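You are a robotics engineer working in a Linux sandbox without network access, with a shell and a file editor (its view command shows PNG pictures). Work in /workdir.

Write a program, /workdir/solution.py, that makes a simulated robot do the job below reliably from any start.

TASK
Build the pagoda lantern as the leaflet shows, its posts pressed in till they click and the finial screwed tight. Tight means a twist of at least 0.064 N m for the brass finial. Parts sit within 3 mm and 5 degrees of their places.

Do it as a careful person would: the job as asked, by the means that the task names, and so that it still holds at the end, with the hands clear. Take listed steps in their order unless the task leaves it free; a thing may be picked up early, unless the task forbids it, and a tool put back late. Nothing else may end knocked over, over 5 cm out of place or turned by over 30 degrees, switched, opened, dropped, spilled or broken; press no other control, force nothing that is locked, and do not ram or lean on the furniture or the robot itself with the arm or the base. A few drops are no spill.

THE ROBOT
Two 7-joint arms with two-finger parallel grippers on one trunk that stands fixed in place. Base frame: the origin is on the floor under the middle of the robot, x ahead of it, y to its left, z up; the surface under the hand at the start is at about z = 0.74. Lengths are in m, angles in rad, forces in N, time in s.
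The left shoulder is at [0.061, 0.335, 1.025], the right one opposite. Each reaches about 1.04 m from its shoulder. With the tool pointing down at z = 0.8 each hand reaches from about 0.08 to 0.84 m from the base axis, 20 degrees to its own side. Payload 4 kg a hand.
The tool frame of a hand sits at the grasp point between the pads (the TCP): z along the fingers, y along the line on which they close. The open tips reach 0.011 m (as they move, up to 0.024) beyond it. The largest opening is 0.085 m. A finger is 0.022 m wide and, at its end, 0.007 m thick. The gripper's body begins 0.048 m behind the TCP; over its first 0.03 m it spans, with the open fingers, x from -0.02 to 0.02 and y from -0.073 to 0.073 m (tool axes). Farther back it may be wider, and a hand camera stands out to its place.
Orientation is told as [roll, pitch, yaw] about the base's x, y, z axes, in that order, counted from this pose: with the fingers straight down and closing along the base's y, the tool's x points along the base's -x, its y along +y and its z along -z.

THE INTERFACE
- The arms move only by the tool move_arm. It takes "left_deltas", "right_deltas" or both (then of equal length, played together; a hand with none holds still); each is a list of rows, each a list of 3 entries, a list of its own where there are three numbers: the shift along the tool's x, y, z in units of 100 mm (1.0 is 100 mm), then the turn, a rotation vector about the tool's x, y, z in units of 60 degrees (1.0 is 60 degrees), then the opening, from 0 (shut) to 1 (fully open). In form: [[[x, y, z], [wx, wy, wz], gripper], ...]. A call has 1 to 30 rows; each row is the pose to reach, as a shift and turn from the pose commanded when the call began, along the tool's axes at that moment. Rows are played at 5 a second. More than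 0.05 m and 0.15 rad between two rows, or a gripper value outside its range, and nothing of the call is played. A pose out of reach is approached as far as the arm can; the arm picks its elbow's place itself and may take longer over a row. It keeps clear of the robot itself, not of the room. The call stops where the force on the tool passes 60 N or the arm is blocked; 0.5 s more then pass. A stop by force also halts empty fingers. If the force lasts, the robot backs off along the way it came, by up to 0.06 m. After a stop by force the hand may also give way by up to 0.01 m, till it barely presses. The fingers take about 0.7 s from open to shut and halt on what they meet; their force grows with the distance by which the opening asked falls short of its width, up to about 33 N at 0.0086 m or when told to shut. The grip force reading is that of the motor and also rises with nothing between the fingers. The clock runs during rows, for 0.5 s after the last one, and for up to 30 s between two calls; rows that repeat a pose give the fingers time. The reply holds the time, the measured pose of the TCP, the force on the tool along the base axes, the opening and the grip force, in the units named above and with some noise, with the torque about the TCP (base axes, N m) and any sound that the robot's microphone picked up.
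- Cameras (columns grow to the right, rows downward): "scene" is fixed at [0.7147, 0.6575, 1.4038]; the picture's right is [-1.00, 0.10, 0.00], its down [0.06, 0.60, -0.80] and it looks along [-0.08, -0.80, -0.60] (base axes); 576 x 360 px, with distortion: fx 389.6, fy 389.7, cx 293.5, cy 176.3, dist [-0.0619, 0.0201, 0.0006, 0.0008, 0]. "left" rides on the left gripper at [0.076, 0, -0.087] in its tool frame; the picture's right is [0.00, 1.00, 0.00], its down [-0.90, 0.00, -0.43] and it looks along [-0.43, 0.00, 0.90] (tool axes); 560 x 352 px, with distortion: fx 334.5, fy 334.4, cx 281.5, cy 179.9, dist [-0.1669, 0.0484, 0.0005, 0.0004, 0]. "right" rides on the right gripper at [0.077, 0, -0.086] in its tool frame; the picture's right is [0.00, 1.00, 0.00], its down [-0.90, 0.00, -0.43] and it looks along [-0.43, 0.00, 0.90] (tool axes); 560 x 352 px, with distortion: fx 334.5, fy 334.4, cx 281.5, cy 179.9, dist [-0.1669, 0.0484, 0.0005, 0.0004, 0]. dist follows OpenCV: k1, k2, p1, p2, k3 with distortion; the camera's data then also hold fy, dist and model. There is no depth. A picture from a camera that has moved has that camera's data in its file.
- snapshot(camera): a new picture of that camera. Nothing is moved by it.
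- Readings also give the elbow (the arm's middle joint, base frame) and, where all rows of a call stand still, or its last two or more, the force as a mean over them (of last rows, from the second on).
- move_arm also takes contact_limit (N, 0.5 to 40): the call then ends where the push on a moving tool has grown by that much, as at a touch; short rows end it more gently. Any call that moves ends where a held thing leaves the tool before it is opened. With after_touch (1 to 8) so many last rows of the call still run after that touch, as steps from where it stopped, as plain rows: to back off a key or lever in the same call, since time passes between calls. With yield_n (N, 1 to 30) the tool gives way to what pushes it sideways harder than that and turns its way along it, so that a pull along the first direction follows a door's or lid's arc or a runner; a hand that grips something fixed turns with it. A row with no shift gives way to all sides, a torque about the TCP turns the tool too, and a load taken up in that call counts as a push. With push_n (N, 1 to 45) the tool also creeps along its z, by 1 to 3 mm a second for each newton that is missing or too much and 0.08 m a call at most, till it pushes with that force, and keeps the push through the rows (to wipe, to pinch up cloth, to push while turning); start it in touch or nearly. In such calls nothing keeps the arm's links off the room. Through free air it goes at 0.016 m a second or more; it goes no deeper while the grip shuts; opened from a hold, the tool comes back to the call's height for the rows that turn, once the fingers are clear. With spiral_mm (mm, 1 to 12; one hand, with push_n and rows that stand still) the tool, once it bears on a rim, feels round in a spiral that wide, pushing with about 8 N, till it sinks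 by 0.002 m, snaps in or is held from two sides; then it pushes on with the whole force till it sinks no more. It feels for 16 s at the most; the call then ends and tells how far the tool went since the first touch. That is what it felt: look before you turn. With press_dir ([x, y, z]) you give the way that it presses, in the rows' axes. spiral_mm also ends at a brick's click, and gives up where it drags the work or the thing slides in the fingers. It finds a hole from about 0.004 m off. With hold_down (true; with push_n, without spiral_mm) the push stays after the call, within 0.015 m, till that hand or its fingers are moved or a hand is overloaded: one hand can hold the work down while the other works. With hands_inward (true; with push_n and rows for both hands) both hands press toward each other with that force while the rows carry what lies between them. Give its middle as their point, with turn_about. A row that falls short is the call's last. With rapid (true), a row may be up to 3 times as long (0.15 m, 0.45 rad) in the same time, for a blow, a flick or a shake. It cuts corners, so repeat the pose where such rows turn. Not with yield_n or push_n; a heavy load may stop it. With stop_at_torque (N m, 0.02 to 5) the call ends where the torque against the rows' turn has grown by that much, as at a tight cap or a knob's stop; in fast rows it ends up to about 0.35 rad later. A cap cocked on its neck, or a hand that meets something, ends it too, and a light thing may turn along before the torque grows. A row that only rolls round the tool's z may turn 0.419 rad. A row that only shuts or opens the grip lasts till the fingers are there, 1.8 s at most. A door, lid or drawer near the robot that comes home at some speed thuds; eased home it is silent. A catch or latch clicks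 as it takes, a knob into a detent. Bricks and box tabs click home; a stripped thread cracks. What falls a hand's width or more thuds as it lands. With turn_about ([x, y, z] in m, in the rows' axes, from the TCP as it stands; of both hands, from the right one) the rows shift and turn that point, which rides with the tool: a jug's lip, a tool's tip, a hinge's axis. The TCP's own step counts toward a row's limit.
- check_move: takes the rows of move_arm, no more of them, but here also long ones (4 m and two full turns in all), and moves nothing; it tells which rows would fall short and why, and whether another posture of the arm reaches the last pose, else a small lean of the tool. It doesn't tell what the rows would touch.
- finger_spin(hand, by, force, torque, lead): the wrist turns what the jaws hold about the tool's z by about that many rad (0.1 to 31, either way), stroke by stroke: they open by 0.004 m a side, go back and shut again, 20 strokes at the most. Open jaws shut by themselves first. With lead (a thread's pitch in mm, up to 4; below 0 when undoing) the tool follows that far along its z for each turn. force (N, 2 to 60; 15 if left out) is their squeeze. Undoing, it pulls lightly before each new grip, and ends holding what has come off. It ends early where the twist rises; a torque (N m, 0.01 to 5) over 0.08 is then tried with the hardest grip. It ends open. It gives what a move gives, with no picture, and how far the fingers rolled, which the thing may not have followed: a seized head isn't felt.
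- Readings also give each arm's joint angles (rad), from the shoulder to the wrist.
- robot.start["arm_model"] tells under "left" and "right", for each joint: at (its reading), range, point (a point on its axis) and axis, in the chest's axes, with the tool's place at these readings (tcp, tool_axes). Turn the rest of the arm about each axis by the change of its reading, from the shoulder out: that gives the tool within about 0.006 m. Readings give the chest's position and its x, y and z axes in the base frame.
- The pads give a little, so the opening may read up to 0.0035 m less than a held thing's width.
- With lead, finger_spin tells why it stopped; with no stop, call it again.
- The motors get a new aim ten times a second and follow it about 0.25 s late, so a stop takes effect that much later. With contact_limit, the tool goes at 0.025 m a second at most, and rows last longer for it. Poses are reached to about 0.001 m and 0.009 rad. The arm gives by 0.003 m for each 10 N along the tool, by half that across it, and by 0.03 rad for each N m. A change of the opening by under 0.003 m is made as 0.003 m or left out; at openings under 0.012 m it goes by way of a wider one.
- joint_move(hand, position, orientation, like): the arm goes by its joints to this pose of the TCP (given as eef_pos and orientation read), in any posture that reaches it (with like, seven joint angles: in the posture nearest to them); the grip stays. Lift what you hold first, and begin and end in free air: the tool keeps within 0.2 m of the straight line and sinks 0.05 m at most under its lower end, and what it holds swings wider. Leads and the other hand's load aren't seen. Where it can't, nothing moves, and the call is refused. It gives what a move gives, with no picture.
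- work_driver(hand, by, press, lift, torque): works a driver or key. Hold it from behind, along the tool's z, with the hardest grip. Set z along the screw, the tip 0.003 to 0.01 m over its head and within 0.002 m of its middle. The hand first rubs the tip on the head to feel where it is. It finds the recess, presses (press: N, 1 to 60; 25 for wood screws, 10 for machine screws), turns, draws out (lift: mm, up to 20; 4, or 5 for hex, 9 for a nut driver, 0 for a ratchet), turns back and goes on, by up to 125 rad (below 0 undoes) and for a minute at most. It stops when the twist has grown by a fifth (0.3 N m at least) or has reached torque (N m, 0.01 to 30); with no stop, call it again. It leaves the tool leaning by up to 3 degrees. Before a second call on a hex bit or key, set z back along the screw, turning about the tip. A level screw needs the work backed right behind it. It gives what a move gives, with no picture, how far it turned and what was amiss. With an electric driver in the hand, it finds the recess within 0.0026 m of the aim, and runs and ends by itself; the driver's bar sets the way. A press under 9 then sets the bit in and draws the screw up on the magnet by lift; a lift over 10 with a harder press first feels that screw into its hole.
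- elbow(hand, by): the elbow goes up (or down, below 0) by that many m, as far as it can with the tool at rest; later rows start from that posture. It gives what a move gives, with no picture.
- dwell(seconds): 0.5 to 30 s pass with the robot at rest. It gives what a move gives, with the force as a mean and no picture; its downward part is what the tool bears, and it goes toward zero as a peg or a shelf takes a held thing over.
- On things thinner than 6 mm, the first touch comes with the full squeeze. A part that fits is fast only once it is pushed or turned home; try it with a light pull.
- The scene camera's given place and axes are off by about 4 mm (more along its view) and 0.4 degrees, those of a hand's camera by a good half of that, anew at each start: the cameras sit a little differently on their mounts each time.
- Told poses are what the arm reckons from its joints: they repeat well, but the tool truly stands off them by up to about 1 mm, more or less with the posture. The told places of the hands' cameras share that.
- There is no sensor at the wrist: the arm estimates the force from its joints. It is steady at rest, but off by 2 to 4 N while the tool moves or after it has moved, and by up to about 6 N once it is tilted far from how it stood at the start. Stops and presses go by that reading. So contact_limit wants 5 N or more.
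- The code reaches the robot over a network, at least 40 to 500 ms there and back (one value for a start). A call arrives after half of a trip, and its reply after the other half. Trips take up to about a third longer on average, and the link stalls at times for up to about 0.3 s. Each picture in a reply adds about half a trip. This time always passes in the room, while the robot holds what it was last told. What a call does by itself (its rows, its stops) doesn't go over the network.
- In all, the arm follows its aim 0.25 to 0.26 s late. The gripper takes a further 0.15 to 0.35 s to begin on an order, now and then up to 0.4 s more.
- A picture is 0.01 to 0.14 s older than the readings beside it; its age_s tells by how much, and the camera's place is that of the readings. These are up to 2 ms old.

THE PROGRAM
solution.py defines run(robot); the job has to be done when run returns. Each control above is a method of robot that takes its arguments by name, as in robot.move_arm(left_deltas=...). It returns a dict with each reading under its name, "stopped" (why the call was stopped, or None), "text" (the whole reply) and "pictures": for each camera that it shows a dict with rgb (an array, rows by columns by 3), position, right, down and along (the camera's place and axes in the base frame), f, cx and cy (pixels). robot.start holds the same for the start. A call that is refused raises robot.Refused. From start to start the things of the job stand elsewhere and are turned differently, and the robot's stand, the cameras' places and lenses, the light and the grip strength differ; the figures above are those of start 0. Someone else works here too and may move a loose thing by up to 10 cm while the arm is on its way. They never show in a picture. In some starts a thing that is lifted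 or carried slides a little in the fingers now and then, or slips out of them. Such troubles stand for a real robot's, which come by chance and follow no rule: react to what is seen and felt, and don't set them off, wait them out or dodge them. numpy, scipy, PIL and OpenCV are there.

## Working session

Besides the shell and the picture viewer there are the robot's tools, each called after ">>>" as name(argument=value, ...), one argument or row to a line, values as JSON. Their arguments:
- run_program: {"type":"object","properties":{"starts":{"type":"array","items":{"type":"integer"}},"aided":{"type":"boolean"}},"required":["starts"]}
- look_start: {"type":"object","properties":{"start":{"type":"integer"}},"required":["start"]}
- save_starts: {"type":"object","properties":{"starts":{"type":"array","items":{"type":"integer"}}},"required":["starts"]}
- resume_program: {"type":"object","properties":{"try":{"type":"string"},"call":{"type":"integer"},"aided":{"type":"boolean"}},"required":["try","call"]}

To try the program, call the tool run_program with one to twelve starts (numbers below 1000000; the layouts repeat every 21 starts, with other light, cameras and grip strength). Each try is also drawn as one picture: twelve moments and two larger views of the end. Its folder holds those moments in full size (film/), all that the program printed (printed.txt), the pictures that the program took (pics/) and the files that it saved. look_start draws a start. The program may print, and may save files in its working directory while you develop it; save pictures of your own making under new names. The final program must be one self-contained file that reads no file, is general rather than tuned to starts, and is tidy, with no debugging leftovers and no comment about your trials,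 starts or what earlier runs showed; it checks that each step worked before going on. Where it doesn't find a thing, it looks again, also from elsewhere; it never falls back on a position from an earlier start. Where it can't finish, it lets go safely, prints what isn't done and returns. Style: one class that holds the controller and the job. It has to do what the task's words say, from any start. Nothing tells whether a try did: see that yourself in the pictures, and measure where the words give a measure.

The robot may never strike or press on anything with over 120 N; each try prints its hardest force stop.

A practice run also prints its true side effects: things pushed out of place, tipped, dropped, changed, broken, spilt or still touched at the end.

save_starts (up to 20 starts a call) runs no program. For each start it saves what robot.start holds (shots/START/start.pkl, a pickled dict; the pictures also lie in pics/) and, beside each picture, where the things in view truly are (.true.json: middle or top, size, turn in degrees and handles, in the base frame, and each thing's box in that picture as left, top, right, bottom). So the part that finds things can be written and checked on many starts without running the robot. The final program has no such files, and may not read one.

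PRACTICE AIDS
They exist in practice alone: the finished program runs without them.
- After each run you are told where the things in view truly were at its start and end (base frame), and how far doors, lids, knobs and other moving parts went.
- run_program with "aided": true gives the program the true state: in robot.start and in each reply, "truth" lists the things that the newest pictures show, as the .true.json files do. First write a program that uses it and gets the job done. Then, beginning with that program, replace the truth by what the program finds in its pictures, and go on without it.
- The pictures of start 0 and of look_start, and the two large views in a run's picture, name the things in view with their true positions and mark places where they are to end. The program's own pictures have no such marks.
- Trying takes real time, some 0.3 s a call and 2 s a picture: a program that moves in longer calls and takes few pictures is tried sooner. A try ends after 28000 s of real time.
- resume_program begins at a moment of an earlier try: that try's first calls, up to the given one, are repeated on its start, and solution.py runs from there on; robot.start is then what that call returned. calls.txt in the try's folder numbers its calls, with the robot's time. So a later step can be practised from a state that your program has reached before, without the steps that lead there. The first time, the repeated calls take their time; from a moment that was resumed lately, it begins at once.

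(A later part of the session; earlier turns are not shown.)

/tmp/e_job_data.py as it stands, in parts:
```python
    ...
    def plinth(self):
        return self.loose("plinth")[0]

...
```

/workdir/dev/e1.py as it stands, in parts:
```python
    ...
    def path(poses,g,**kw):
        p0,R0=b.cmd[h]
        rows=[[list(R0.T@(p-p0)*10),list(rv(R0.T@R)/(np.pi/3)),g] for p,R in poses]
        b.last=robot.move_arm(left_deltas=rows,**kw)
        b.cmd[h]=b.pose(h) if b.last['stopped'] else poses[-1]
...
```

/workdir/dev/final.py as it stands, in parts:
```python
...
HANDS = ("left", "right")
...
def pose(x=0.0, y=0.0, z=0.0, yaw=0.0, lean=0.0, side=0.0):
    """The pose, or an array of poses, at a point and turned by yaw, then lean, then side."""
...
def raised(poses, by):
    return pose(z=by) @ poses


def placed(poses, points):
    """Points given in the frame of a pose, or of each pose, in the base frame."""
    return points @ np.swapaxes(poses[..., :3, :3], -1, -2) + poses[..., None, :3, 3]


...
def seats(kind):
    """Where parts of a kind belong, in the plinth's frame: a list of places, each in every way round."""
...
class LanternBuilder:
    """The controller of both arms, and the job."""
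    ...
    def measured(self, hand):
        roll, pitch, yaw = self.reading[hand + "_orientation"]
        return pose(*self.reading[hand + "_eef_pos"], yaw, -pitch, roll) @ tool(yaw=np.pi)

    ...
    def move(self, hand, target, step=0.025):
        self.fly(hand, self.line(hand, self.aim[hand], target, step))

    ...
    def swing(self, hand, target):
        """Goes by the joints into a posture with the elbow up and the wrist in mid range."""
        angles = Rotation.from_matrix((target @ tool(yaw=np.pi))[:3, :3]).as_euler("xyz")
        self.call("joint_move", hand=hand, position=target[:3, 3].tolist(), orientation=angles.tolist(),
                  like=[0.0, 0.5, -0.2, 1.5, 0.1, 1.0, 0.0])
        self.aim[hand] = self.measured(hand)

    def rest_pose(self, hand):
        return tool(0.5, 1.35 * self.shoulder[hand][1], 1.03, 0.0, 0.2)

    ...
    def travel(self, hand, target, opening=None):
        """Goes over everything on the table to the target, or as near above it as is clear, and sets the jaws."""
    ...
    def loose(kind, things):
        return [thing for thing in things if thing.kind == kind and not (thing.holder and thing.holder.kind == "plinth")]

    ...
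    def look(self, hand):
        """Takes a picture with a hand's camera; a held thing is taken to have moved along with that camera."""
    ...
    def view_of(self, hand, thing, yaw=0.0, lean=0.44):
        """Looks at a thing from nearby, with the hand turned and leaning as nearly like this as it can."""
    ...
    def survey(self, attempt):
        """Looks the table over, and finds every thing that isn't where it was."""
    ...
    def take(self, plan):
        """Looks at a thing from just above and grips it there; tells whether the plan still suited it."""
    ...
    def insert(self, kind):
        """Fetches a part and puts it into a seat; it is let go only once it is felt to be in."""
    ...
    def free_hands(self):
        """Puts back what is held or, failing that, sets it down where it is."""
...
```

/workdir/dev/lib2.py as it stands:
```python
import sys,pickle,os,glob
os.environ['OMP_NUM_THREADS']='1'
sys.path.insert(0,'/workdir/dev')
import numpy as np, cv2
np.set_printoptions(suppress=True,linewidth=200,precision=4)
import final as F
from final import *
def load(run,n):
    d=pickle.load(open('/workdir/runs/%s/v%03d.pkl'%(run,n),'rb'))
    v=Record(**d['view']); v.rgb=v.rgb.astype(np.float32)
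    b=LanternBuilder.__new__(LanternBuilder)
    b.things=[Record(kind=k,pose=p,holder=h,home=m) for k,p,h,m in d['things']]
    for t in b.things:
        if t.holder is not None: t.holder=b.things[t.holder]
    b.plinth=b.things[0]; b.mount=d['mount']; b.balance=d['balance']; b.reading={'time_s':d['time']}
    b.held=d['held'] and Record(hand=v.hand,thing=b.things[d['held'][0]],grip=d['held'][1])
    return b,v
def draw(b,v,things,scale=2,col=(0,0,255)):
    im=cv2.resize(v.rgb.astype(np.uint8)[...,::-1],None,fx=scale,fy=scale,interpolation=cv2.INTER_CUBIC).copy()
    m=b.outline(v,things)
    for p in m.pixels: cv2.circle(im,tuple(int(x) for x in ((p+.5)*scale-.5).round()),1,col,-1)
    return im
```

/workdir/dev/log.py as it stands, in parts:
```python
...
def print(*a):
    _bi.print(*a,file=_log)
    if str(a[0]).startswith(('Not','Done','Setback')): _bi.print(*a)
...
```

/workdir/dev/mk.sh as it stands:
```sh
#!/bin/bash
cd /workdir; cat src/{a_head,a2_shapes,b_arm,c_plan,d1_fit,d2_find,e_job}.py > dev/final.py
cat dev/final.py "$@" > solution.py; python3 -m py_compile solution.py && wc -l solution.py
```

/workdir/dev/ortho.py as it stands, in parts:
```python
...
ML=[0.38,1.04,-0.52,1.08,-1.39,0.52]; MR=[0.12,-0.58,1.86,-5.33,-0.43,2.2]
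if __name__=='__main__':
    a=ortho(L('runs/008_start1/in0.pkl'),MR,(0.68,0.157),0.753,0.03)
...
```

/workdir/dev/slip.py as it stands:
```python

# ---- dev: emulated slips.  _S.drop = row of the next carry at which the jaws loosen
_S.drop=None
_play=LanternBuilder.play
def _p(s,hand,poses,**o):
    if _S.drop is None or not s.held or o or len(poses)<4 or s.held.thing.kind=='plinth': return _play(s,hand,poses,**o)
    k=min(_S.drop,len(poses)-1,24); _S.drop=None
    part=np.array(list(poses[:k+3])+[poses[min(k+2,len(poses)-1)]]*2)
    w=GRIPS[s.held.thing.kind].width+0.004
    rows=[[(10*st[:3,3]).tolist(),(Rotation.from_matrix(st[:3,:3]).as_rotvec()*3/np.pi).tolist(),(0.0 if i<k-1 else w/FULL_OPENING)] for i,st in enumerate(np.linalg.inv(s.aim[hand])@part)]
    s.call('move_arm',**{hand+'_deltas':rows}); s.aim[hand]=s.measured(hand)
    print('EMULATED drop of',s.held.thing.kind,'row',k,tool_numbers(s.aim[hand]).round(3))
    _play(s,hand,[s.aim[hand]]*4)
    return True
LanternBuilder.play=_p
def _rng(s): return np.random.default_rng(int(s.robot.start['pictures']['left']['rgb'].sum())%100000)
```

>>> run_program(
  starts=[14,15,16,17,18,19,21,22,23,25,26,27],
  aided=true,
)

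```text
start 14: the program ran to its end; ended at 362 s after 194 calls; force stops 0; side effects: none; picture: runs/021_start14/film.png
truly, at the start (base frame, m): lantern plinth middle [0.722, 0.076, 0.756], turned 174.0 degrees; fretwork pane middle [0.624, 0.349, 0.793], turned -6.0 degrees; fretwork pane middle [0.619, 0.299, 0.793], turned -6.0 degrees; fretwork pane middle [0.614, 0.249, 0.793], turned -6.0 degrees; fretwork pane middle [0.61, 0.199, 0.793], turned -6.0 degrees; pink votive middle [0.848, 0.183, 0.77], turned 171.0 degrees; pagoda roof middle [0.747, -0.118, 0.784], turned -91.0 degrees; grooved post middle [0.552, -0.136, 0.808], turned -97.0 degrees; grooved post middle [0.545, -0.195, 0.808], turned -97.0 degrees; grooved post middle [0.604, -0.203, 0.808], turned -97.0 degrees; grooved post middle [0.611, -0.143, 0.808], turned -97.0 degrees; brass finial middle [0.551, 0.093, 0.754], turned 121.0 degrees; pane block middle [0.617, 0.274, 0.753], turned -96.0 degrees; post block middle [0.578, -0.169, 0.751], turned -97.0 degrees; drip pan middle [0.61, -0.338, 0.765], turned -90.0 degrees; drip pan middle [0.61, -0.425, 0.765], turned -90.0 degrees
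truly, at the end (base frame, m): lantern plinth middle [0.721, 0.077, 0.756], turned 174.0 degrees; fretwork pane middle [0.624, 0.35, 0.793], turned -6.0 degrees; fretwork pane middle [0.621, 0.299, 0.768], turned -6.0 degrees; fretwork pane middle [0.614, 0.249, 0.793], turned -6.0 degrees; fretwork pane middle [0.61, 0.199, 0.793], turned -6.0 degrees; pink votive middle [0.833, 0.169, 0.77], turned 175.0 degrees; pagoda roof middle [0.74, -0.078, 0.784], turned -91.0 degrees; grooved post middle [0.552, -0.136, 0.808], turned -97.0 degrees; grooved post middle [0.593, -0.132, 0.821], turned -93.0 degrees; grooved post middle [0.604, -0.202, 0.808], turned -97.0 degrees; grooved post middle [0.611, -0.143, 0.808], turned -97.0 degrees; brass finial middle [0.551, 0.093, 0.754], turned 121.0 degrees; drip pan middle [0.61, -0.425, 0.765], turned -90.0 degrees; drip pan middle [0.61, -0.512, 0.765], turned -90.0 degrees; drip pan middle [0.61, -0.338, 0.765], turned -90.0 degrees; drip pan middle [0.688, -0.469, 0.765], turned -90.0 degrees
Setback the pane slipped out of the fingers
Setback the post slipped out of the fingers
Setback the votive slipped out of the fingers
Setback the roof slipped out of the fingers

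start 15: the program ran to its end; ended at 440 s after 188 calls; force stops 0; side effects: none; picture: runs/021_start15/film.png
truly, at the start (base frame, m): lantern plinth middle [0.677, 0.11, 0.756], turned -84.0 degrees; fretwork pane middle [0.591, 0.402, 0.793], turned 1.0 degrees; fretwork pane middle [0.592, 0.352, 0.793], turned 1.0 degrees; fretwork pane middle [0.593, 0.302, 0.793], turned 1.0 degrees; fretwork pane middle [0.594, 0.252, 0.793], turned 1.0 degrees; pink votive middle [0.711, 0.334, 0.77], turned -91.0 degrees; pagoda roof middle [0.762, -0.107, 0.784], turned -84.0 degrees; grooved post middle [0.567, -0.076, 0.808], turned -93.0 degrees; grooved post middle [0.564, -0.136, 0.808], turned -93.0 degrees; grooved post middle [0.624, -0.139, 0.808], turned -93.0 degrees; grooved post middle [0.627, -0.08, 0.808], turned -93.0 degrees; brass finial middle [0.815, 0.092, 0.754], turned -52.0 degrees; pane block middle [0.593, 0.327, 0.753], turned -89.0 degrees; post block middle [0.596, -0.108, 0.751], turned -93.0 degrees; drip pan middle [0.61, -0.288, 0.765], turned -90.0 degrees; drip pan middle [0.688, -0.331, 0.765], turned -90.0 degrees
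truly, at the end (base frame, m): lantern plinth middle [0.677, 0.11, 0.756], turned -84.0 degrees; fretwork pane middle [0.591, 0.403, 0.793], turned 1.0 degrees; fretwork pane middle [0.628, 0.166, 0.767], turned -6.0 degrees; fretwork pane middle [0.593, 0.303, 0.793], turned 1.0 degrees; fretwork pane middle [0.594, 0.253, 0.793], turned 1.0 degrees; pink votive middle [0.721, 0.243, 0.76], turned 137.0 degrees; pagoda roof middle [0.756, -0.055, 0.784], turned -84.0 degrees; grooved post middle [0.605, -0.016, 0.799], turned -88.0 degrees; grooved post middle [0.564, -0.136, 0.808], turned -93.0 degrees; grooved post middle [0.624, -0.139, 0.808], turned -93.0 degrees; grooved post middle [0.627, -0.079, 0.808], turned -93.0 degrees; brass finial middle [0.815, 0.092, 0.754], turned -52.0 degrees; drip pan middle [0.61, -0.462, 0.765], turned -90.0 degrees; drip pan middle [0.61, -0.375, 0.765], turned -90.0 degrees; drip pan middle [0.688, -0.419, 0.765], turned -90.0 degrees; drip pan middle [0.61, -0.288, 0.765], turned -90.0 degrees
Setback the pane slipped out of the fingers
Setback the post slipped out of the fingers
Setback the votive slipped out of the fingers
Setback the roof slipped out of the fingers

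start 16: the program ran to its end; ended at 437 s after 194 calls; force stops 0; side effects: none; picture: runs/021_start16/film.png
truly, at the start (base frame, m): lantern plinth middle [0.64, -0.07, 0.756], turned -92.0 degrees; fretwork pane middle [0.58, 0.214, 0.793], turned -3.0 degrees; fretwork pane middle [0.578, 0.165, 0.793], turned -3.0 degrees; fretwork pane middle [0.575, 0.115, 0.793], turned -3.0 degrees; fretwork pane middle [0.573, 0.065, 0.793], turned -3.0 degrees; pink votive middle [0.772, -0.013, 0.77], turned 60.0 degrees; pagoda roof middle [0.783, -0.279, 0.784], turned -64.0 degrees; grooved post middle [0.557, -0.319, 0.808], turned -84.0 degrees; grooved post middle [0.563, -0.378, 0.808], turned -84.0 degrees; grooved post middle [0.623, -0.373, 0.808], turned -84.0 degrees; grooved post middle [0.617, -0.313, 0.808], turned -84.0 degrees; brass finial middle [0.762, -0.096, 0.754], turned -106.0 degrees; pane block middle [0.577, 0.14, 0.753], turned -93.0 degrees; post block middle [0.59, -0.346, 0.751], turned -84.0 degrees; drip pan middle [0.61, -0.488, 0.765], turned -90.0 degrees; drip pan middle [0.61, -0.575, 0.765], turned -90.0 degrees
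truly, at the end (base frame, m): lantern plinth middle [0.64, -0.07, 0.756], turned -92.0 degrees; fretwork pane middle [0.58, 0.214, 0.793], turned -3.0 degrees; fretwork pane middle [0.578, 0.165, 0.793], turned -3.0 degrees; fretwork pane middle [0.575, 0.115, 0.793], turned -3.0 degrees; fretwork pane middle [0.654, 0.03, 0.767], turned 2.0 degrees; pink votive middle [0.599, -0.084, 0.789], turned 122.0 degrees; pagoda roof middle [0.752, -0.246, 0.784], turned -70.0 degrees; grooved post middle [0.692, -0.122, 0.772], turned 47.0 degrees; grooved post middle [0.563, -0.379, 0.808], turned -84.0 degrees; grooved post middle [0.622, -0.373, 0.808], turned -84.0 degrees; grooved post middle [0.617, -0.313, 0.808], turned -84.0 degrees; brass finial middle [0.762, -0.096, 0.754], turned -106.0 degrees; drip pan middle [0.61, -0.488, 0.765], turned -90.0 degrees; post block middle [0.59, -0.346, 0.751], turned -84.0 degrees; drip pan middle [0.61, -0.575, 0.765], turned -90.0 degrees; drip pan middle [0.688, -0.531, 0.765], turned -90.0 degrees
Setback the pane slipped out of the fingers
Setback the post slipped out of the fingers
Setback the votive slipped out of the fingers
Setback the roof slipped out of the fingers

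start 17: the program ran to its end; ended at 364 s after 186 calls; force stops 0; side effects: none; picture: runs/021_start17/film.png
truly, at the start (base frame, m): lantern plinth middle [0.644, -0.011, 0.756], turned -90.0 degrees; fretwork pane middle [0.588, 0.27, 0.793], turned -3.0 degrees; fretwork pane middle [0.585, 0.22, 0.793], turned -3.0 degrees; fretwork pane middle [0.582, 0.17, 0.793], turned -3.0 degrees; fretwork pane middle [0.579, 0.12, 0.793], turned -3.0 degrees; pink votive middle [0.695, 0.154, 0.77], turned -117.0 degrees; pagoda roof middle [0.772, -0.205, 0.784], turned -85.0 degrees; grooved post middle [0.582, -0.147, 0.808], turned -104.0 degrees; grooved post middle [0.567, -0.206, 0.808], turned -104.0 degrees; grooved post middle [0.626, -0.22, 0.808], turned -104.0 degrees; grooved post middle [0.64, -0.162, 0.808], turned -104.0 degrees; brass finial middle [0.791, -0.057, 0.754], turned -110.0 degrees; pane block middle [0.584, 0.195, 0.753], turned -93.0 degrees; post block middle [0.604, -0.184, 0.751], turned -104.0 degrees; drip pan middle [0.61, -0.438, 0.765], turned -90.0 degrees; drip pan middle [0.61, -0.525, 0.765], turned -90.0 degrees
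truly, at the end (base frame, m): lantern plinth middle [0.644, -0.011, 0.756], turned -90.0 degrees; fretwork pane middle [0.588, 0.27, 0.793], turned -3.0 degrees; fretwork pane middle [0.585, 0.22, 0.793], turned -3.0 degrees; fretwork pane middle [0.582, 0.17, 0.793], turned -3.0 degrees; fretwork pane middle [0.738, 0.027, 0.758], turned 54.0 degrees; pink votive middle [0.644, -0.011, 0.794], turned -143.0 degrees; pagoda roof middle [0.758, -0.177, 0.784], turned -85.0 degrees; grooved post middle [0.581, -0.147, 0.808], turned -104.0 degrees; grooved post middle [0.636, -0.07, 0.772], turned -146.0 degrees; grooved post middle [0.625, -0.22, 0.808], turned -104.0 degrees; grooved post middle [0.64, -0.162, 0.808], turned -104.0 degrees; brass finial middle [0.791, -0.057, 0.754], turned -110.0 degrees; drip pan middle [0.61, -0.438, 0.765], turned -90.0 degrees; drip pan middle [0.61, -0.525, 0.765], turned -90.0 degrees; drip pan middle [0.688, -0.481, 0.765], turned -90.0 degrees; drip pan middle [0.61, -0.612, 0.765], turned -90.0 degrees
Setback the pane slipped out of the fingers
Setback the post slipped out of the fingers
Setback the votive slipped out of the fingers
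Setback the roof slipped out of the fingers

start 18: the program ran to its end; ended at 376 s after 182 calls; force stops 0; side effects: lant pane0 on the floor; picture: runs/021_start18/film.png
truly, at the start (base frame, m): lantern plinth middle [0.603, -0.083, 0.756], turned -84.0 degrees; fretwork pane middle [0.637, 0.211, 0.793], turned 11.0 degrees; fretwork pane middle [0.647, 0.162, 0.793], turned 11.0 degrees; fretwork pane middle [0.656, 0.112, 0.793], turned 11.0 degrees; fretwork pane middle [0.666, 0.063, 0.793], turned 11.0 degrees; pink votive middle [0.832, 0.057, 0.77], turned 80.0 degrees; pagoda roof middle [0.788, -0.302, 0.784], turned -96.0 degrees; grooved post middle [0.579, -0.271, 0.808], turned -102.0 degrees; grooved post middle [0.566, -0.33, 0.808], turned -102.0 degrees; grooved post middle [0.625, -0.342, 0.808], turned -102.0 degrees; grooved post middle [0.637, -0.284, 0.808], turned -102.0 degrees; brass finial middle [0.773, -0.137, 0.754], turned 119.0 degrees; post block middle [0.602, -0.307, 0.751], turned -102.0 degrees; drip pan middle [0.61, -0.488, 0.765], turned -90.0 degrees; drip pan middle [0.61, -0.575, 0.765], turned -90.0 degrees; drip pan middle [0.688, -0.531, 0.765], turned -90.0 degrees
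truly, at the end (base frame, m): lantern plinth middle [0.603, -0.083, 0.756], turned -84.0 degrees; fretwork pane middle [0.358, -0.008, 0.002], turned 118.0 degrees; fretwork pane middle [0.647, 0.162, 0.793], turned 11.0 degrees; fretwork pane middle [0.656, 0.112, 0.793], turned 11.0 degrees; fretwork pane middle [0.666, 0.063, 0.793], turned 11.0 degrees; pink votive middle [0.802, 0.037, 0.77], turned 88.0 degrees; pagoda roof middle [0.739, -0.25, 0.79], turned -95.0 degrees; grooved post middle [0.578, -0.271, 0.808], turned -102.0 degrees; grooved post middle [0.566, -0.33, 0.808], turned -102.0 degrees; grooved post middle [0.624, -0.342, 0.808], turned -102.0 degrees; grooved post middle [0.657, -0.128, 0.812], turned -84.0 degrees; brass finial middle [0.773, -0.137, 0.754], turned 119.0 degrees; drip pan middle [0.61, -0.488, 0.765], turned -90.0 degrees; drip pan middle [0.61, -0.575, 0.765], turned -90.0 degrees; post block middle [0.601, -0.307, 0.751], turned -102.0 degrees; drip pan middle [0.688, -0.531, 0.765], turned -90.0 degrees
Setback the pane slipped out of the fingers
Setback the post slipped out of the fingers
Setback the votive slipped out of the fingers
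Setback the roof slipped out of the fingers

start 19: the program ran to its end; ended at 397 s after 193 calls; force stops 0; side effects: lant pane0 on the floor; picture: runs/021_start19/film.png
truly, at the start (base frame, m): lantern plinth middle [0.729, 0.126, 0.756], turned -100.0 degrees; fretwork pane middle [0.689, 0.408, 0.793], turned -2.0 degrees; fretwork pane middle [0.687, 0.358, 0.793], turned -2.0 degrees; fretwork pane middle [0.686, 0.308, 0.793], turned -2.0 degrees; fretwork pane middle [0.684, 0.258, 0.793], turned -2.0 degrees; pink votive middle [0.874, 0.074, 0.77], turned 51.0 degrees; pagoda roof middle [0.825, -0.086, 0.784], turned -94.0 degrees; grooved post middle [0.628, -0.05, 0.808], turned -97.0 degrees; grooved post middle [0.621, -0.109, 0.808], turned -97.0 degrees; grooved post middle [0.681, -0.116, 0.808], turned -97.0 degrees; grooved post middle [0.688, -0.057, 0.808], turned -97.0 degrees; brass finial middle [0.582, -0.265, 0.754], turned -109.0 degrees; drip pan middle [0.66, -0.288, 0.765], turned -90.0 degrees; post block middle [0.655, -0.083, 0.751], turned -97.0 degrees; drip pan middle [0.66, -0.375, 0.765], turned -90.0 degrees; drip pan middle [0.738, -0.331, 0.765], turned -90.0 degrees
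truly, at the end (base frame, m): lantern plinth middle [0.729, 0.126, 0.756], turned -100.0 degrees; fretwork pane middle [0.687, 0.358, 0.793], turned -2.0 degrees; fretwork pane middle [0.686, 0.309, 0.793], turned -2.0 degrees; fretwork pane middle [0.684, 0.259, 0.793], turned -2.0 degrees; pink votive middle [0.729, 0.125, 0.794], turned 91.0 degrees; pagoda roof middle [0.802, -0.053, 0.784], turned -95.0 degrees; grooved post middle [0.629, -0.049, 0.808], turned -97.0 degrees; grooved post middle [0.617, 0.083, 0.748], turned 27.0 degrees; grooved post middle [0.681, -0.116, 0.808], turned -97.0 degrees; grooved post middle [0.688, -0.056, 0.808], turned -97.0 degrees; brass finial middle [0.582, -0.265, 0.754], turned -109.0 degrees; pane block middle [0.686, 0.333, 0.753], turned -92.0 degrees; drip pan middle [0.66, -0.288, 0.765], turned -90.0 degrees; drip pan middle [0.66, -0.375, 0.765], turned -90.0 degrees; drip pan middle [0.66, -0.462, 0.765], turned -90.0 degrees; drip pan middle [0.738, -0.331, 0.765], turned -90.0 degrees
Setback the pane slipped out of the fingers
Setback the post slipped out of the fingers
Setback the votive slipped out of the fingers
Setback the roof slipped out of the fingers

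start 21: the program ran to its end; ended at 364 s after 183 calls; force stops 0; side effects: none; picture: runs/021_start21/film.png
truly, at the start (base frame, m): lantern plinth middle [0.663, -0.011, 0.756], turned -179.0 degrees; fretwork pane middle [0.623, 0.248, 0.793], turned 0.0 degrees; fretwork pane middle [0.623, 0.198, 0.793], turned 0.0 degrees; fretwork pane middle [0.624, 0.148, 0.793], turned 0.0 degrees; fretwork pane middle [0.624, 0.098, 0.793], turned 0.0 degrees; pink votive middle [0.832, 0.041, 0.77], turned 165.0 degrees; pagoda roof middle [0.82, -0.215, 0.784], turned -90.0 degrees; grooved post middle [0.627, -0.272, 0.808], turned -82.0 degrees; grooved post middle [0.636, -0.331, 0.808], turned -82.0 degrees; grooved post middle [0.695, -0.323, 0.808], turned -82.0 degrees; grooved post middle [0.686, -0.263, 0.808], turned -82.0 degrees; brass finial middle [0.641, -0.173, 0.754], turned 152.0 degrees; pane block middle [0.623, 0.173, 0.753], turned -90.0 degrees; post block middle [0.661, -0.297, 0.751], turned -82.0 degrees; drip pan middle [0.66, -0.438, 0.765], turned -90.0 degrees; drip pan middle [0.66, -0.525, 0.765], turned -90.0 degrees
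truly, at the end (base frame, m): lantern plinth middle [0.663, -0.011, 0.756], turned -179.0 degrees; fretwork pane middle [0.623, 0.248, 0.793], turned 0.0 degrees; fretwork pane middle [0.623, 0.198, 0.793], turned 0.0 degrees; fretwork pane middle [0.624, 0.148, 0.793], turned 0.0 degrees; fretwork pane middle [0.623, 0.098, 0.802], turned 0.0 degrees; pink votive middle [0.789, 0.027, 0.77], turned 158.0 degrees; pagoda roof middle [0.741, -0.133, 0.797], turned -86.0 degrees; grooved post middle [0.627, -0.272, 0.808], turned -82.0 degrees; grooved post middle [0.636, -0.331, 0.808], turned -82.0 degrees; grooved post middle [0.695, -0.323, 0.808], turned -82.0 degrees; grooved post middle [0.752, -0.07, 0.748], turned 53.0 degrees; brass finial middle [0.641, -0.173, 0.754], turned 152.0 degrees; drip pan middle [0.66, -0.438, 0.765], turned -90.0 degrees; drip pan middle [0.66, -0.525, 0.765], turned -90.0 degrees; drip pan middle [0.66, -0.612, 0.765], turned -90.0 degrees; post block middle [0.661, -0.297, 0.751], turned -82.0 degrees
Setback the pane slipped out of the fingers
Setback the post slipped out of the fingers
Setback the votive slipped out of the fingers
Setback the roof slipped out of the fingers

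start 22: the program ran to its end; ended at 347 s after 189 calls; force stops 0; side effects: none; picture: runs/021_start22/film.png
truly, at the start (base frame, m): lantern plinth middle [0.616, 0.011, 0.756], turned -88.0 degrees; fretwork pane middle [0.569, 0.319, 0.793], turned 2.0 degrees; fretwork pane middle [0.571, 0.269, 0.793], turned 2.0 degrees; fretwork pane middle [0.573, 0.219, 0.793], turned 2.0 degrees; fretwork pane middle [0.575, 0.169, 0.793], turned 2.0 degrees; pink votive middle [0.756, 0.002, 0.77], turned 48.0 degrees; pagoda roof middle [0.788, -0.195, 0.784], turned -101.0 degrees; grooved post middle [0.562, -0.14, 0.808], turned -65.0 degrees; grooved post middle [0.587, -0.195, 0.808], turned -65.0 degrees; grooved post middle [0.642, -0.169, 0.808], turned -65.0 degrees; grooved post middle [0.616, -0.115, 0.808], turned -65.0 degrees; brass finial middle [0.68, 0.157, 0.754], turned 174.0 degrees; post block middle [0.602, -0.155, 0.751], turned -65.0 degrees; pane block middle [0.572, 0.244, 0.753], turned -88.0 degrees; drip pan middle [0.61, -0.388, 0.765], turned -90.0 degrees; drip pan middle [0.688, -0.431, 0.765], turned -90.0 degrees
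truly, at the end (base frame, m): lantern plinth middle [0.616, 0.011, 0.756], turned -88.0 degrees; fretwork pane middle [0.569, 0.317, 0.793], turned 2.0 degrees; fretwork pane middle [0.572, 0.267, 0.793], turned 2.0 degrees; fretwork pane middle [0.573, 0.219, 0.793], turned 2.0 degrees; fretwork pane middle [0.574, 0.189, 0.804], turned 2.0 degrees; pink votive middle [0.711, 0.014, 0.77], turned 47.0 degrees; pagoda roof middle [0.788, -0.186, 0.784], turned -103.0 degrees; grooved post middle [0.562, -0.14, 0.808], turned -65.0 degrees; grooved post middle [0.587, -0.195, 0.808], turned -65.0 degrees; grooved post middle [0.658, -0.051, 0.772], turned -11.0 degrees; grooved post middle [0.616, -0.115, 0.808], turned -65.0 degrees; brass finial middle [0.68, 0.157, 0.754], turned 174.0 degrees; drip pan middle [0.61, -0.475, 0.765], turned -90.0 degrees; drip pan middle [0.61, -0.388, 0.765], turned -90.0 degrees; drip pan middle [0.61, -0.562, 0.765], turned -90.0 degrees; drip pan middle [0.688, -0.431, 0.765], turned -90.0 degrees
Setback the pane slipped out of the fingers
Setback the post slipped out of the fingers
Setback the votive slipped out of the fingers
Setback the roof slipped out of the fingers

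start 23: the program ran to its end; ended at 361 s after 184 calls; force stops 0; side effects: lant pane1 on the floor; picture: runs/021_start23/film.png
truly, at the start (base frame, m): lantern plinth middle [0.655, -0.021, 0.756], turned -84.0 degrees; fretwork pane middle [0.625, 0.258, 0.793], turned 6.0 degrees; fretwork pane middle [0.63, 0.208, 0.793], turned 6.0 degrees; fretwork pane middle [0.636, 0.159, 0.793], turned 6.0 degrees; fretwork pane middle [0.641, 0.109, 0.793], turned 6.0 degrees; pink votive middle [0.743, 0.214, 0.77], turned 68.0 degrees; pagoda roof middle [0.817, -0.225, 0.784], turned -78.0 degrees; grooved post middle [0.618, -0.154, 0.808], turned -105.0 degrees; grooved post middle [0.602, -0.212, 0.808], turned -105.0 degrees; grooved post middle [0.66, -0.228, 0.808], turned -105.0 degrees; grooved post middle [0.676, -0.17, 0.808], turned -105.0 degrees; brass finial middle [0.817, 0.001, 0.754], turned -147.0 degrees; post block middle [0.639, -0.191, 0.751], turned -105.0 degrees; pane block middle [0.633, 0.184, 0.753], turned -84.0 degrees; drip pan middle [0.66, -0.438, 0.765], turned -90.0 degrees; drip pan middle [0.66, -0.525, 0.765], turned -90.0 degrees
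truly, at the end (base frame, m): lantern plinth middle [0.655, -0.021, 0.756], turned -84.0 degrees; fretwork pane middle [0.625, 0.257, 0.793], turned 6.0 degrees; fretwork pane middle [0.017, -0.498, 0.002], turned 63.0 degrees; fretwork pane middle [0.636, 0.158, 0.793], turned 6.0 degrees; fretwork pane middle [0.641, 0.109, 0.793], turned 6.0 degrees; pink votive middle [0.738, 0.188, 0.77], turned 70.0 degrees; pagoda roof middle [0.778, -0.16, 0.79], turned -84.0 degrees; grooved post middle [0.617, -0.155, 0.808], turned -105.0 degrees; grooved post middle [0.602, -0.213, 0.808], turned -105.0 degrees; grooved post middle [0.659, -0.228, 0.808], turned -106.0 degrees; grooved post middle [0.675, -0.17, 0.808], turned -105.0 degrees; brass finial middle [0.817, 0.001, 0.754], turned -147.0 degrees; drip pan middle [0.66, -0.438, 0.765], turned -90.0 degrees; drip pan middle [0.66, -0.525, 0.765], turned -90.0 degrees; drip pan middle [0.66, -0.612, 0.765], turned -90.0 degrees; drip pan middle [0.738, -0.481, 0.765], turned -90.0 degrees
Setback the pane slipped out of the fingers
Setback the post slipped out of the fingers
Setback the votive slipped out of the fingers
Setback the roof slipped out of the fingers

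start 25: the program ran to its end; ended at 441 s after 192 calls; force stops 0; side effects: none; picture: runs/021_start25/film.png
truly, at the start (base frame, m): lantern plinth middle [0.765, 0.21, 0.756], turned 6.0 degrees; fretwork pane middle [0.599, 0.325, 0.793], turned -3.0 degrees; fretwork pane middle [0.596, 0.275, 0.793], turned -3.0 degrees; fretwork pane middle [0.593, 0.225, 0.793], turned -3.0 degrees; fretwork pane middle [0.59, 0.175, 0.793], turned -3.0 degrees; pink votive middle [0.569, -0.103, 0.77], turned -32.0 degrees; pagoda roof middle [0.713, -0.008, 0.784], turned -98.0 degrees; grooved post middle [0.572, -0.182, 0.808], turned -89.0 degrees; grooved post middle [0.573, -0.242, 0.808], turned -89.0 degrees; grooved post middle [0.633, -0.241, 0.808], turned -89.0 degrees; grooved post middle [0.632, -0.181, 0.808], turned -89.0 degrees; brass finial middle [0.578, 0.051, 0.754], turned 111.0 degrees; post block middle [0.602, -0.211, 0.751], turned -89.0 degrees; pane block middle [0.595, 0.25, 0.753], turned -93.0 degrees; drip pan middle [0.61, -0.338, 0.765], turned -90.0 degrees; drip pan middle [0.688, -0.381, 0.765], turned -90.0 degrees
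truly, at the end (base frame, m): lantern plinth middle [0.765, 0.211, 0.756], turned 6.0 degrees; fretwork pane middle [0.705, 0.306, 0.755], turned 7.0 degrees; fretwork pane middle [0.596, 0.275, 0.793], turned -3.0 degrees; fretwork pane middle [0.593, 0.225, 0.793], turned -3.0 degrees; fretwork pane middle [0.59, 0.175, 0.793], turned -3.0 degrees; pink votive middle [0.583, -0.019, 0.77], turned -26.0 degrees; pagoda roof middle [0.752, 0.113, 0.799], turned -93.0 degrees; grooved post middle [0.53, 0.032, 0.748], turned -150.0 degrees; grooved post middle [0.572, -0.241, 0.808], turned -89.0 degrees; grooved post middle [0.632, -0.24, 0.808], turned -89.0 degrees; grooved post middle [0.632, -0.18, 0.808], turned -89.0 degrees; brass finial middle [0.578, 0.051, 0.754], turned 111.0 degrees; drip pan middle [0.61, -0.338, 0.765], turned -90.0 degrees; drip pan middle [0.61, -0.425, 0.765], turned -90.0 degrees; pane block middle [0.595, 0.25, 0.753], turned -93.0 degrees; post block middle [0.602, -0.211, 0.751], turned -89.0 degrees
Setback the pane slipped out of the fingers
Setback the post slipped out of the fingers
Setback the votive slipped out of the fingers
Setback the roof slipped out of the fingers

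start 26: the program ran to its end; ended at 390 s after 183 calls; force stops 0; side effects: none; picture: runs/021_start26/film.png
truly, at the start (base frame, m): lantern plinth middle [0.705, 0.017, 0.756], turned -79.0 degrees; fretwork pane middle [0.634, 0.313, 0.793], turned -2.0 degrees; fretwork pane middle [0.632, 0.263, 0.793], turned -2.0 degrees; fretwork pane middle [0.63, 0.213, 0.793], turned -2.0 degrees; fretwork pane middle [0.628, 0.163, 0.793], turned -2.0 degrees; pink votive middle [0.739, 0.249, 0.77], turned 15.0 degrees; pagoda roof middle [0.814, -0.204, 0.784], turned -94.0 degrees; grooved post middle [0.607, -0.127, 0.808], turned -100.0 degrees; grooved post middle [0.597, -0.186, 0.808], turned -100.0 degrees; grooved post middle [0.656, -0.197, 0.808], turned -100.0 degrees; grooved post middle [0.667, -0.137, 0.808], turned -100.0 degrees; brass finial middle [0.611, -0.284, 0.754], turned 111.0 degrees; post block middle [0.632, -0.162, 0.751], turned -100.0 degrees; drip pan middle [0.66, -0.388, 0.765], turned -90.0 degrees; pane block middle [0.631, 0.238, 0.753], turned -92.0 degrees; drip pan middle [0.66, -0.475, 0.765], turned -90.0 degrees
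truly, at the end (base frame, m): lantern plinth middle [0.705, 0.017, 0.756], turned -79.0 degrees; fretwork pane middle [0.634, 0.313, 0.793], turned -2.0 degrees; fretwork pane middle [0.632, 0.263, 0.793], turned -2.0 degrees; fretwork pane middle [0.63, 0.213, 0.793], turned -2.0 degrees; fretwork pane middle [0.698, 0.021, 0.775], turned 5.0 degrees; pink votive middle [0.72, 0.152, 0.76], turned -5.0 degrees; pagoda roof middle [0.788, -0.144, 0.784], turned -80.0 degrees; grooved post middle [0.607, -0.127, 0.808], turned -100.0 degrees; grooved post middle [0.597, -0.186, 0.808], turned -100.0 degrees; grooved post middle [0.663, -0.078, 0.799], turned -83.0 degrees; grooved post middle [0.666, -0.137, 0.808], turned -100.0 degrees; brass finial middle [0.611, -0.284, 0.754], turned 111.0 degrees; drip pan middle [0.66, -0.475, 0.765], turned -90.0 degrees; drip pan middle [0.66, -0.388, 0.765], turned -90.0 degrees; drip pan middle [0.66, -0.562, 0.765], turned -90.0 degrees; drip pan middle [0.738, -0.431, 0.765], turned -90.0 degrees
Setback the pane slipped out of the fingers
Setback the post slipped out of the fingers
Setback the votive slipped out of the fingers
Setback the roof slipped out of the fingers

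start 27: the program ran to its end; ended at 348 s after 188 calls; force stops 0; side effects: none; picture: runs/021_start27/film.png
truly, at the start (base frame, m): lantern plinth middle [0.632, 0.126, 0.756], turned -93.0 degrees; fretwork pane middle [0.589, 0.402, 0.793], turned 1.0 degrees; fretwork pane middle [0.59, 0.352, 0.793], turned 1.0 degrees; fretwork pane middle [0.591, 0.302, 0.793], turned 1.0 degrees; fretwork pane middle [0.592, 0.252, 0.793], turned 1.0 degrees; pink votive middle [0.779, 0.292, 0.77], turned -7.0 degrees; pagoda roof middle [0.775, -0.102, 0.784], turned -86.0 degrees; grooved post middle [0.573, -0.097, 0.808], turned -103.0 degrees; grooved post middle [0.559, -0.156, 0.808], turned -103.0 degrees; grooved post middle [0.618, -0.169, 0.808], turned -103.0 degrees; grooved post middle [0.632, -0.111, 0.808], turned -103.0 degrees; brass finial middle [0.515, 0.197, 0.754], turned 123.0 degrees; pane block middle [0.591, 0.327, 0.753], turned -89.0 degrees; post block middle [0.596, -0.133, 0.751], turned -103.0 degrees; drip pan middle [0.61, -0.288, 0.765], turned -90.0 degrees; drip pan middle [0.61, -0.375, 0.765], turned -90.0 degrees
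truly, at the end (base frame, m): lantern plinth middle [0.632, 0.126, 0.756], turned -93.0 degrees; fretwork pane middle [0.589, 0.402, 0.793], turned 1.0 degrees; fretwork pane middle [0.616, 0.306, 0.813], turned 1.0 degrees; fretwork pane middle [0.591, 0.3, 0.793], turned 1.0 degrees; fretwork pane middle [0.592, 0.252, 0.793], turned 1.0 degrees; pink votive middle [0.743, 0.257, 0.77], turned -12.0 degrees; pagoda roof middle [0.743, -0.052, 0.784], turned -87.0 degrees; grooved post middle [0.624, 0.002, 0.748], turned -121.0 degrees; grooved post middle [0.559, -0.155, 0.808], turned -104.0 degrees; grooved post middle [0.618, -0.169, 0.808], turned -104.0 degrees; grooved post middle [0.632, -0.11, 0.808], turned -104.0 degrees; brass finial middle [0.515, 0.197, 0.754], turned 123.0 degrees; drip pan middle [0.61, -0.462, 0.765], turned -90.0 degrees; drip pan middle [0.61, -0.375, 0.765], turned -90.0 degrees; drip pan middle [0.688, -0.419, 0.765], turned -90.0 degrees; drip pan middle [0.61, -0.288, 0.765], turned -90.0 degrees
Setback the pane slipped out of the fingers
Setback the post slipped out of the fingers
Setback the votive slipped out of the fingers
Setback the roof slipped out of the fingers
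```

```bash
cd /workdir
grep -h -E "DROPPED|EMULATED" runs/021_*/log.txt | awk '/EMULATED/{r=$6; next}{print "row",r,$0}' | sort -k4,4 -s | cut -c1-150
cat > /tmp/a.py <<'E'
import sys; sys.path.insert(0,'/workdir/dev')
from lib2 import *
import ast,re
def cases(kind,pat='021_*'):
    for d in sorted(glob.glob('/workdir/runs/'+pat)):
        for l in open(d+'/log.txt'):
            m=re.match(r'DROPPED (\w+) (\d+) (\d+) (\d+) (\[.*?\]) (.*)',l)
            if m and m[1]==kind: yield os.path.basename(d),int(m[2]),int(m[3]),int(m[4]),np.array(ast.literal_eval(m[5])),ast.literal_eval(m[6])
if __name__=='__main__':
  for kind in ('pane','post'):
    ims=[]
    for run,i,a,z,spot,tr in cases(kind):
        b,v=load(run,a+1)
        im=v.rgb.astype(np.uint8)[...,::-1][:300,60:500].copy()
        cv2.putText(im,run[4:],(5,20),0,0.6,(0,0,255),2); ims.append(im)
    while len(ims)%3: ims.append(ims[0]*0)
    cv2.imwrite('/workdir/view/drop_%s.png'%kind,np.vstack([np.hstack(ims[k:k+3]) for k in range(0,len(ims),3)]))
E
cp /tmp/a.py dev/drops.py; python3 dev/drops.py
```

```text
row 4 DROPPED pane 11 19 30 [0.654, 0.239] [([0.621, 0.299, 0.768], 90, -6.0)]
row 11 DROPPED pane 12 19 30 [0.67, 0.159] [([0.63, 0.16, 0.769], 78, -8.0)]
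row 9 DROPPED pane 10 19 30 [0.638, -0.02] [([0.654, 0.03, 0.767], 90, 2.0)]
row 6 DROPPED pane 10 19 30 [0.641, 0.039] [([0.738, 0.027, 0.758], 102, 54.0)]
row 7 DROPPED pane 13 19 30 [0.614, 0.093] [([0.358, -0.008, 0.002], 90, 118.0)]
row 10 DROPPED pane 13 19 30 [0.731, 0.198] [([-0.704, 0.087, 0.002], 90, 95.0)]
row 4 DROPPED pane 10 19 30 [0.644, 0.064] [([0.623, 0.098, 0.802], 15, 0.0)]
row 4 DROPPED pane 10 19 30 [0.598, 0.104] [([0.574, 0.189, 0.804], 38, 2.0)]
row 7 DROPPED pane 11 19 30 [0.642, 0.068] [([0.017, -0.498, 0.002], 90, 63.0)]
row 8 DROPPED pane 10 19 30 [0.748, 0.263] [([0.705, 0.305, 0.755], 73, 7.0)]
row 9 DROPPED pane 10 19 30 [0.692, 0.066] [([0.703, 0.024, 0.775], 90, 11.0)]
row 5 DROPPED pane 12 19 30 [0.612, 0.261] [([0.616, 0.306, 0.813], 9, 1.0)]
row 8 DROPPED post 7 33 44 [0.625, -0.082] [([0.593, -0.132, 0.821], 0, -93.0)]
row 6 DROPPED post 7 33 44 [0.641, 0.044] [([0.605, -0.016, 0.799], 0, -88.0)]
row 9 DROPPED post 9 33 44 [0.674, -0.141] [([0.692, -0.122, 0.772], 90, 166.0)]
row 9 DROPPED post 7 33 44 [0.674, -0.078] [([0.639, -0.072, 0.772], 90, -145.0)]
row 9 DROPPED post 8 33 44 [0.654, -0.128] [([0.657, -0.128, 0.812], 0, -84.0)]
row 11 DROPPED post 7 33 44 [0.662, 0.077] [([0.617, 0.083, 0.748], 90, 27.0)]
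row 8 DROPPED post 8 33 44 [0.708, -0.076] [([0.752, -0.07, 0.748], 90, 53.0)]
row 6 DROPPED post 8 33 44 [0.664, -0.038] [([0.658, -0.051, 0.772], 90, -11.0)]
row 5 DROPPED post 8 33 44 [0.67, -0.184] [([0.659, -0.228, 0.808], 0, -106.0)]
row 10 DROPPED post 7 33 44 [0.642, 0.05] [([0.531, 0.032, 0.748], 90, -149.0)]
row 11 DROPPED post 6 33 44 [0.663, -0.043] [([0.663, -0.078, 0.799], 1, -83.0)]
row 4 DROPPED post 9 33 44 [0.608, -0.008] [([0.624, 0.002, 0.748], 90, -121.0)]
row 8 DROPPED roof 1 61 72 [0.728, -0.017] [([0.74, -0.078, 0.784], 0, -91.0)]
row 5 DROPPED roof 1 61 72 [0.718, -0.009] [([0.756, -0.055, 0.784], 0, -84.0)]
row 5 DROPPED roof 1 61 72 [0.722, -0.192] [([0.752, -0.246, 0.784], 0, -70.0)]
row 5 DROPPED roof 1 61 72 [0.722, -0.135] [([0.758, -0.177, 0.784], 0, -85.0)]
row 6 DROPPED roof 1 61 72 [0.698, -0.201] [([0.739, -0.25, 0.79], 5, -95.0)]
row 6 DROPPED roof 1 61 72 [0.774, 0.01] [([0.802, -0.053, 0.784], 0, -95.0)]
row 8 DROPPED roof 1 61 72 [0.712, -0.079] [([0.741, -0.133, 0.797], 12, -86.0)]
row 4 DROPPED roof 1 61 72 [0.742, -0.144] [([0.788, -0.186, 0.784], 0, -103.0)]
row 7 DROPPED roof 1 61 72 [0.746, -0.141] [([0.778, -0.16, 0.79], 5, -84.0)]
row 9 DROPPED roof 1 61 72 [0.752, 0.176] [([0.752, 0.113, 0.799], 11, -93.0)]
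row 6 DROPPED roof 1 61 72 [0.755, -0.092] [([0.788, -0.144, 0.784], 0, -80.0)]
row 5 DROPPED roof 1 61 72 [0.712, -0.009] [([0.743, -0.052, 0.784], 0, -87.0)]
row 4 DROPPED votive 4 47 58 [0.772, 0.123] [([0.833, 0.169, 0.77], 0, 175.0)]
row 9 DROPPED votive 4 47 58 [0.676, 0.127] [([0.721, 0.243, 0.76], 90, 137.0)]
row 9 DROPPED votive 4 47 58 [0.636, -0.068] [([0.599, -0.084, 0.789], 102, 122.0)]
row 11 DROPPED votive 4 47 58 [0.642, -0.01] [([0.644, -0.011, 0.794], 0, -143.0)]
row 4 DROPPED votive 4 47 58 [0.747, 0.008] [([0.802, 0.037, 0.77], 0, 88.0)]
row 10 DROPPED votive 4 47 58 [0.724, 0.123] [([0.729, 0.125, 0.794], 0, 91.0)]
row 9 DROPPED votive 4 47 58 [0.736, 0.016] [([0.789, 0.027, 0.77], 0, 158.0)]
row 5 DROPPED votive 4 47 58 [0.636, 0.006] [([0.711, 0.014, 0.77], 0, 47.0)]
row 4 DROPPED votive 4 47 58 [0.708, 0.127] [([0.738, 0.188, 0.77], 0, 70.0)]
row 6 DROPPED votive 4 47 58 [0.641, 0.019] [([0.583, -0.019, 0.77], 0, -26.0)]
row 10 DROPPED votive 4 47 58 [0.702, 0.019] [([0.72, 0.152, 0.76], 90, -5.0)]
row 5 DROPPED votive 4 47 58 [0.699, 0.204] [([0.743, 0.257, 0.77], 0, -12.0)]
```

View /workdir/view/drop_pane.png

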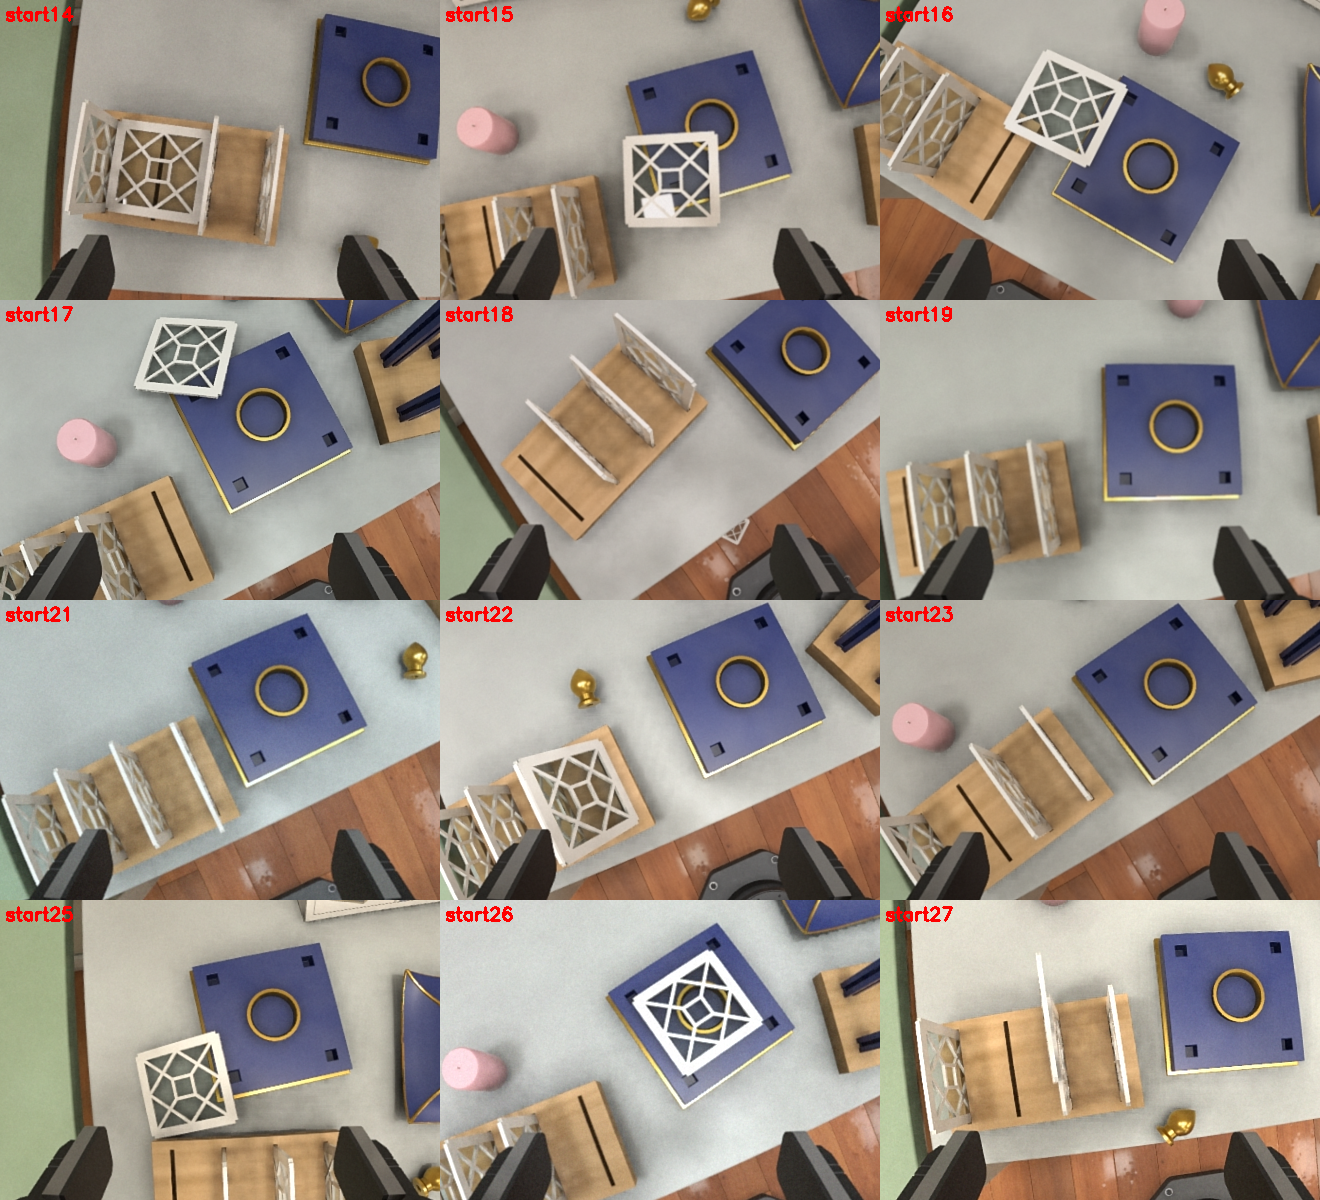

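```bash
cd /workdir; cat > dev/collect2.py <<'E'

def _build(s):
    rng=_rng(s)
    for hand in HANDS: s.swing(hand,s.rest_pose(hand))
    s.survey(0)
    real=s.things
    fake=deepcopy(s.things)
    for t,seat in zip(s.loose('post',fake),seats('post')): t.pose,t.holder=fake[0].pose@seat[0],fake[0]
    extra=[x for x in fake if x.kind=='post']
    for k in range(16):
        kind='pane'
        try:
            ch=[t for t in s.loose(kind,real) if t.pose[2,3]>0.5]
            if not ch: break
            t=ch[rng.integers(len(ch))]
            goals=s.plinth.pose@np.concatenate(seats(kind))
            s.things=real
            plan=s.plan([t],goals,s.things)
            if not plan or not s.take(plan): print('no take',kind); continue
            s.things=real+extra; z0=s.measured(plan.hand)[:3,3]; t0=s.reading['time_s']
            try:
                s.travel(plan.hand,goals[plan.goal]@s.held.grip)
                v=s.look(plan.hand)
                c=placed(t.pose,np.array([[0,0,0.047]]))[0]
                print('CARRIED',[((np.array(x['centre'])-c)*1e3).round(0).tolist() for x in v.truth if x['name']=='fretwork pane' and np.linalg.norm(x['centre']-c)<0.04])
                s.free_hands()
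            except Setback as e:
                if 'slipped' not in str(e): raise
                d=s.measured(plan.hand)[:3,3]-z0; dt=s.reading['time_s']-t0
                s.move(plan.hand,raised(s.aim[plan.hand],0.06)); s.things=real
                v=s.view_of(plan.hand,Record(pose=raised(t.pose,0.08),kind=kind))
                known=[placed(o.pose,np.array([[0,0,0.047]]))[0] for o in s.things if o.kind==kind]
                tr=[x for x in v.truth if x['name']=='fretwork pane' and all(np.linalg.norm(k-x['centre'])>0.008 for k in known)]
                print('SLIP',k,'dt %.1f'%dt,(d*1e3).round(0),_S.n,[(x['centre'],x['tilt'],x['yaw']) for x in tr])
                if tr: t.pose=pose(0.35,-0.65,0.0)
                else: t.holder=real[3]
        except (Setback,s.robot.Refused) as e:
            print('Setback',e); s.things=real; s.free_hands()
LanternBuilder.build=_build
E
dev/mk.sh dev/log.py dev/slip.py dev/collect2.py
```

```text
1377 solution.py
```

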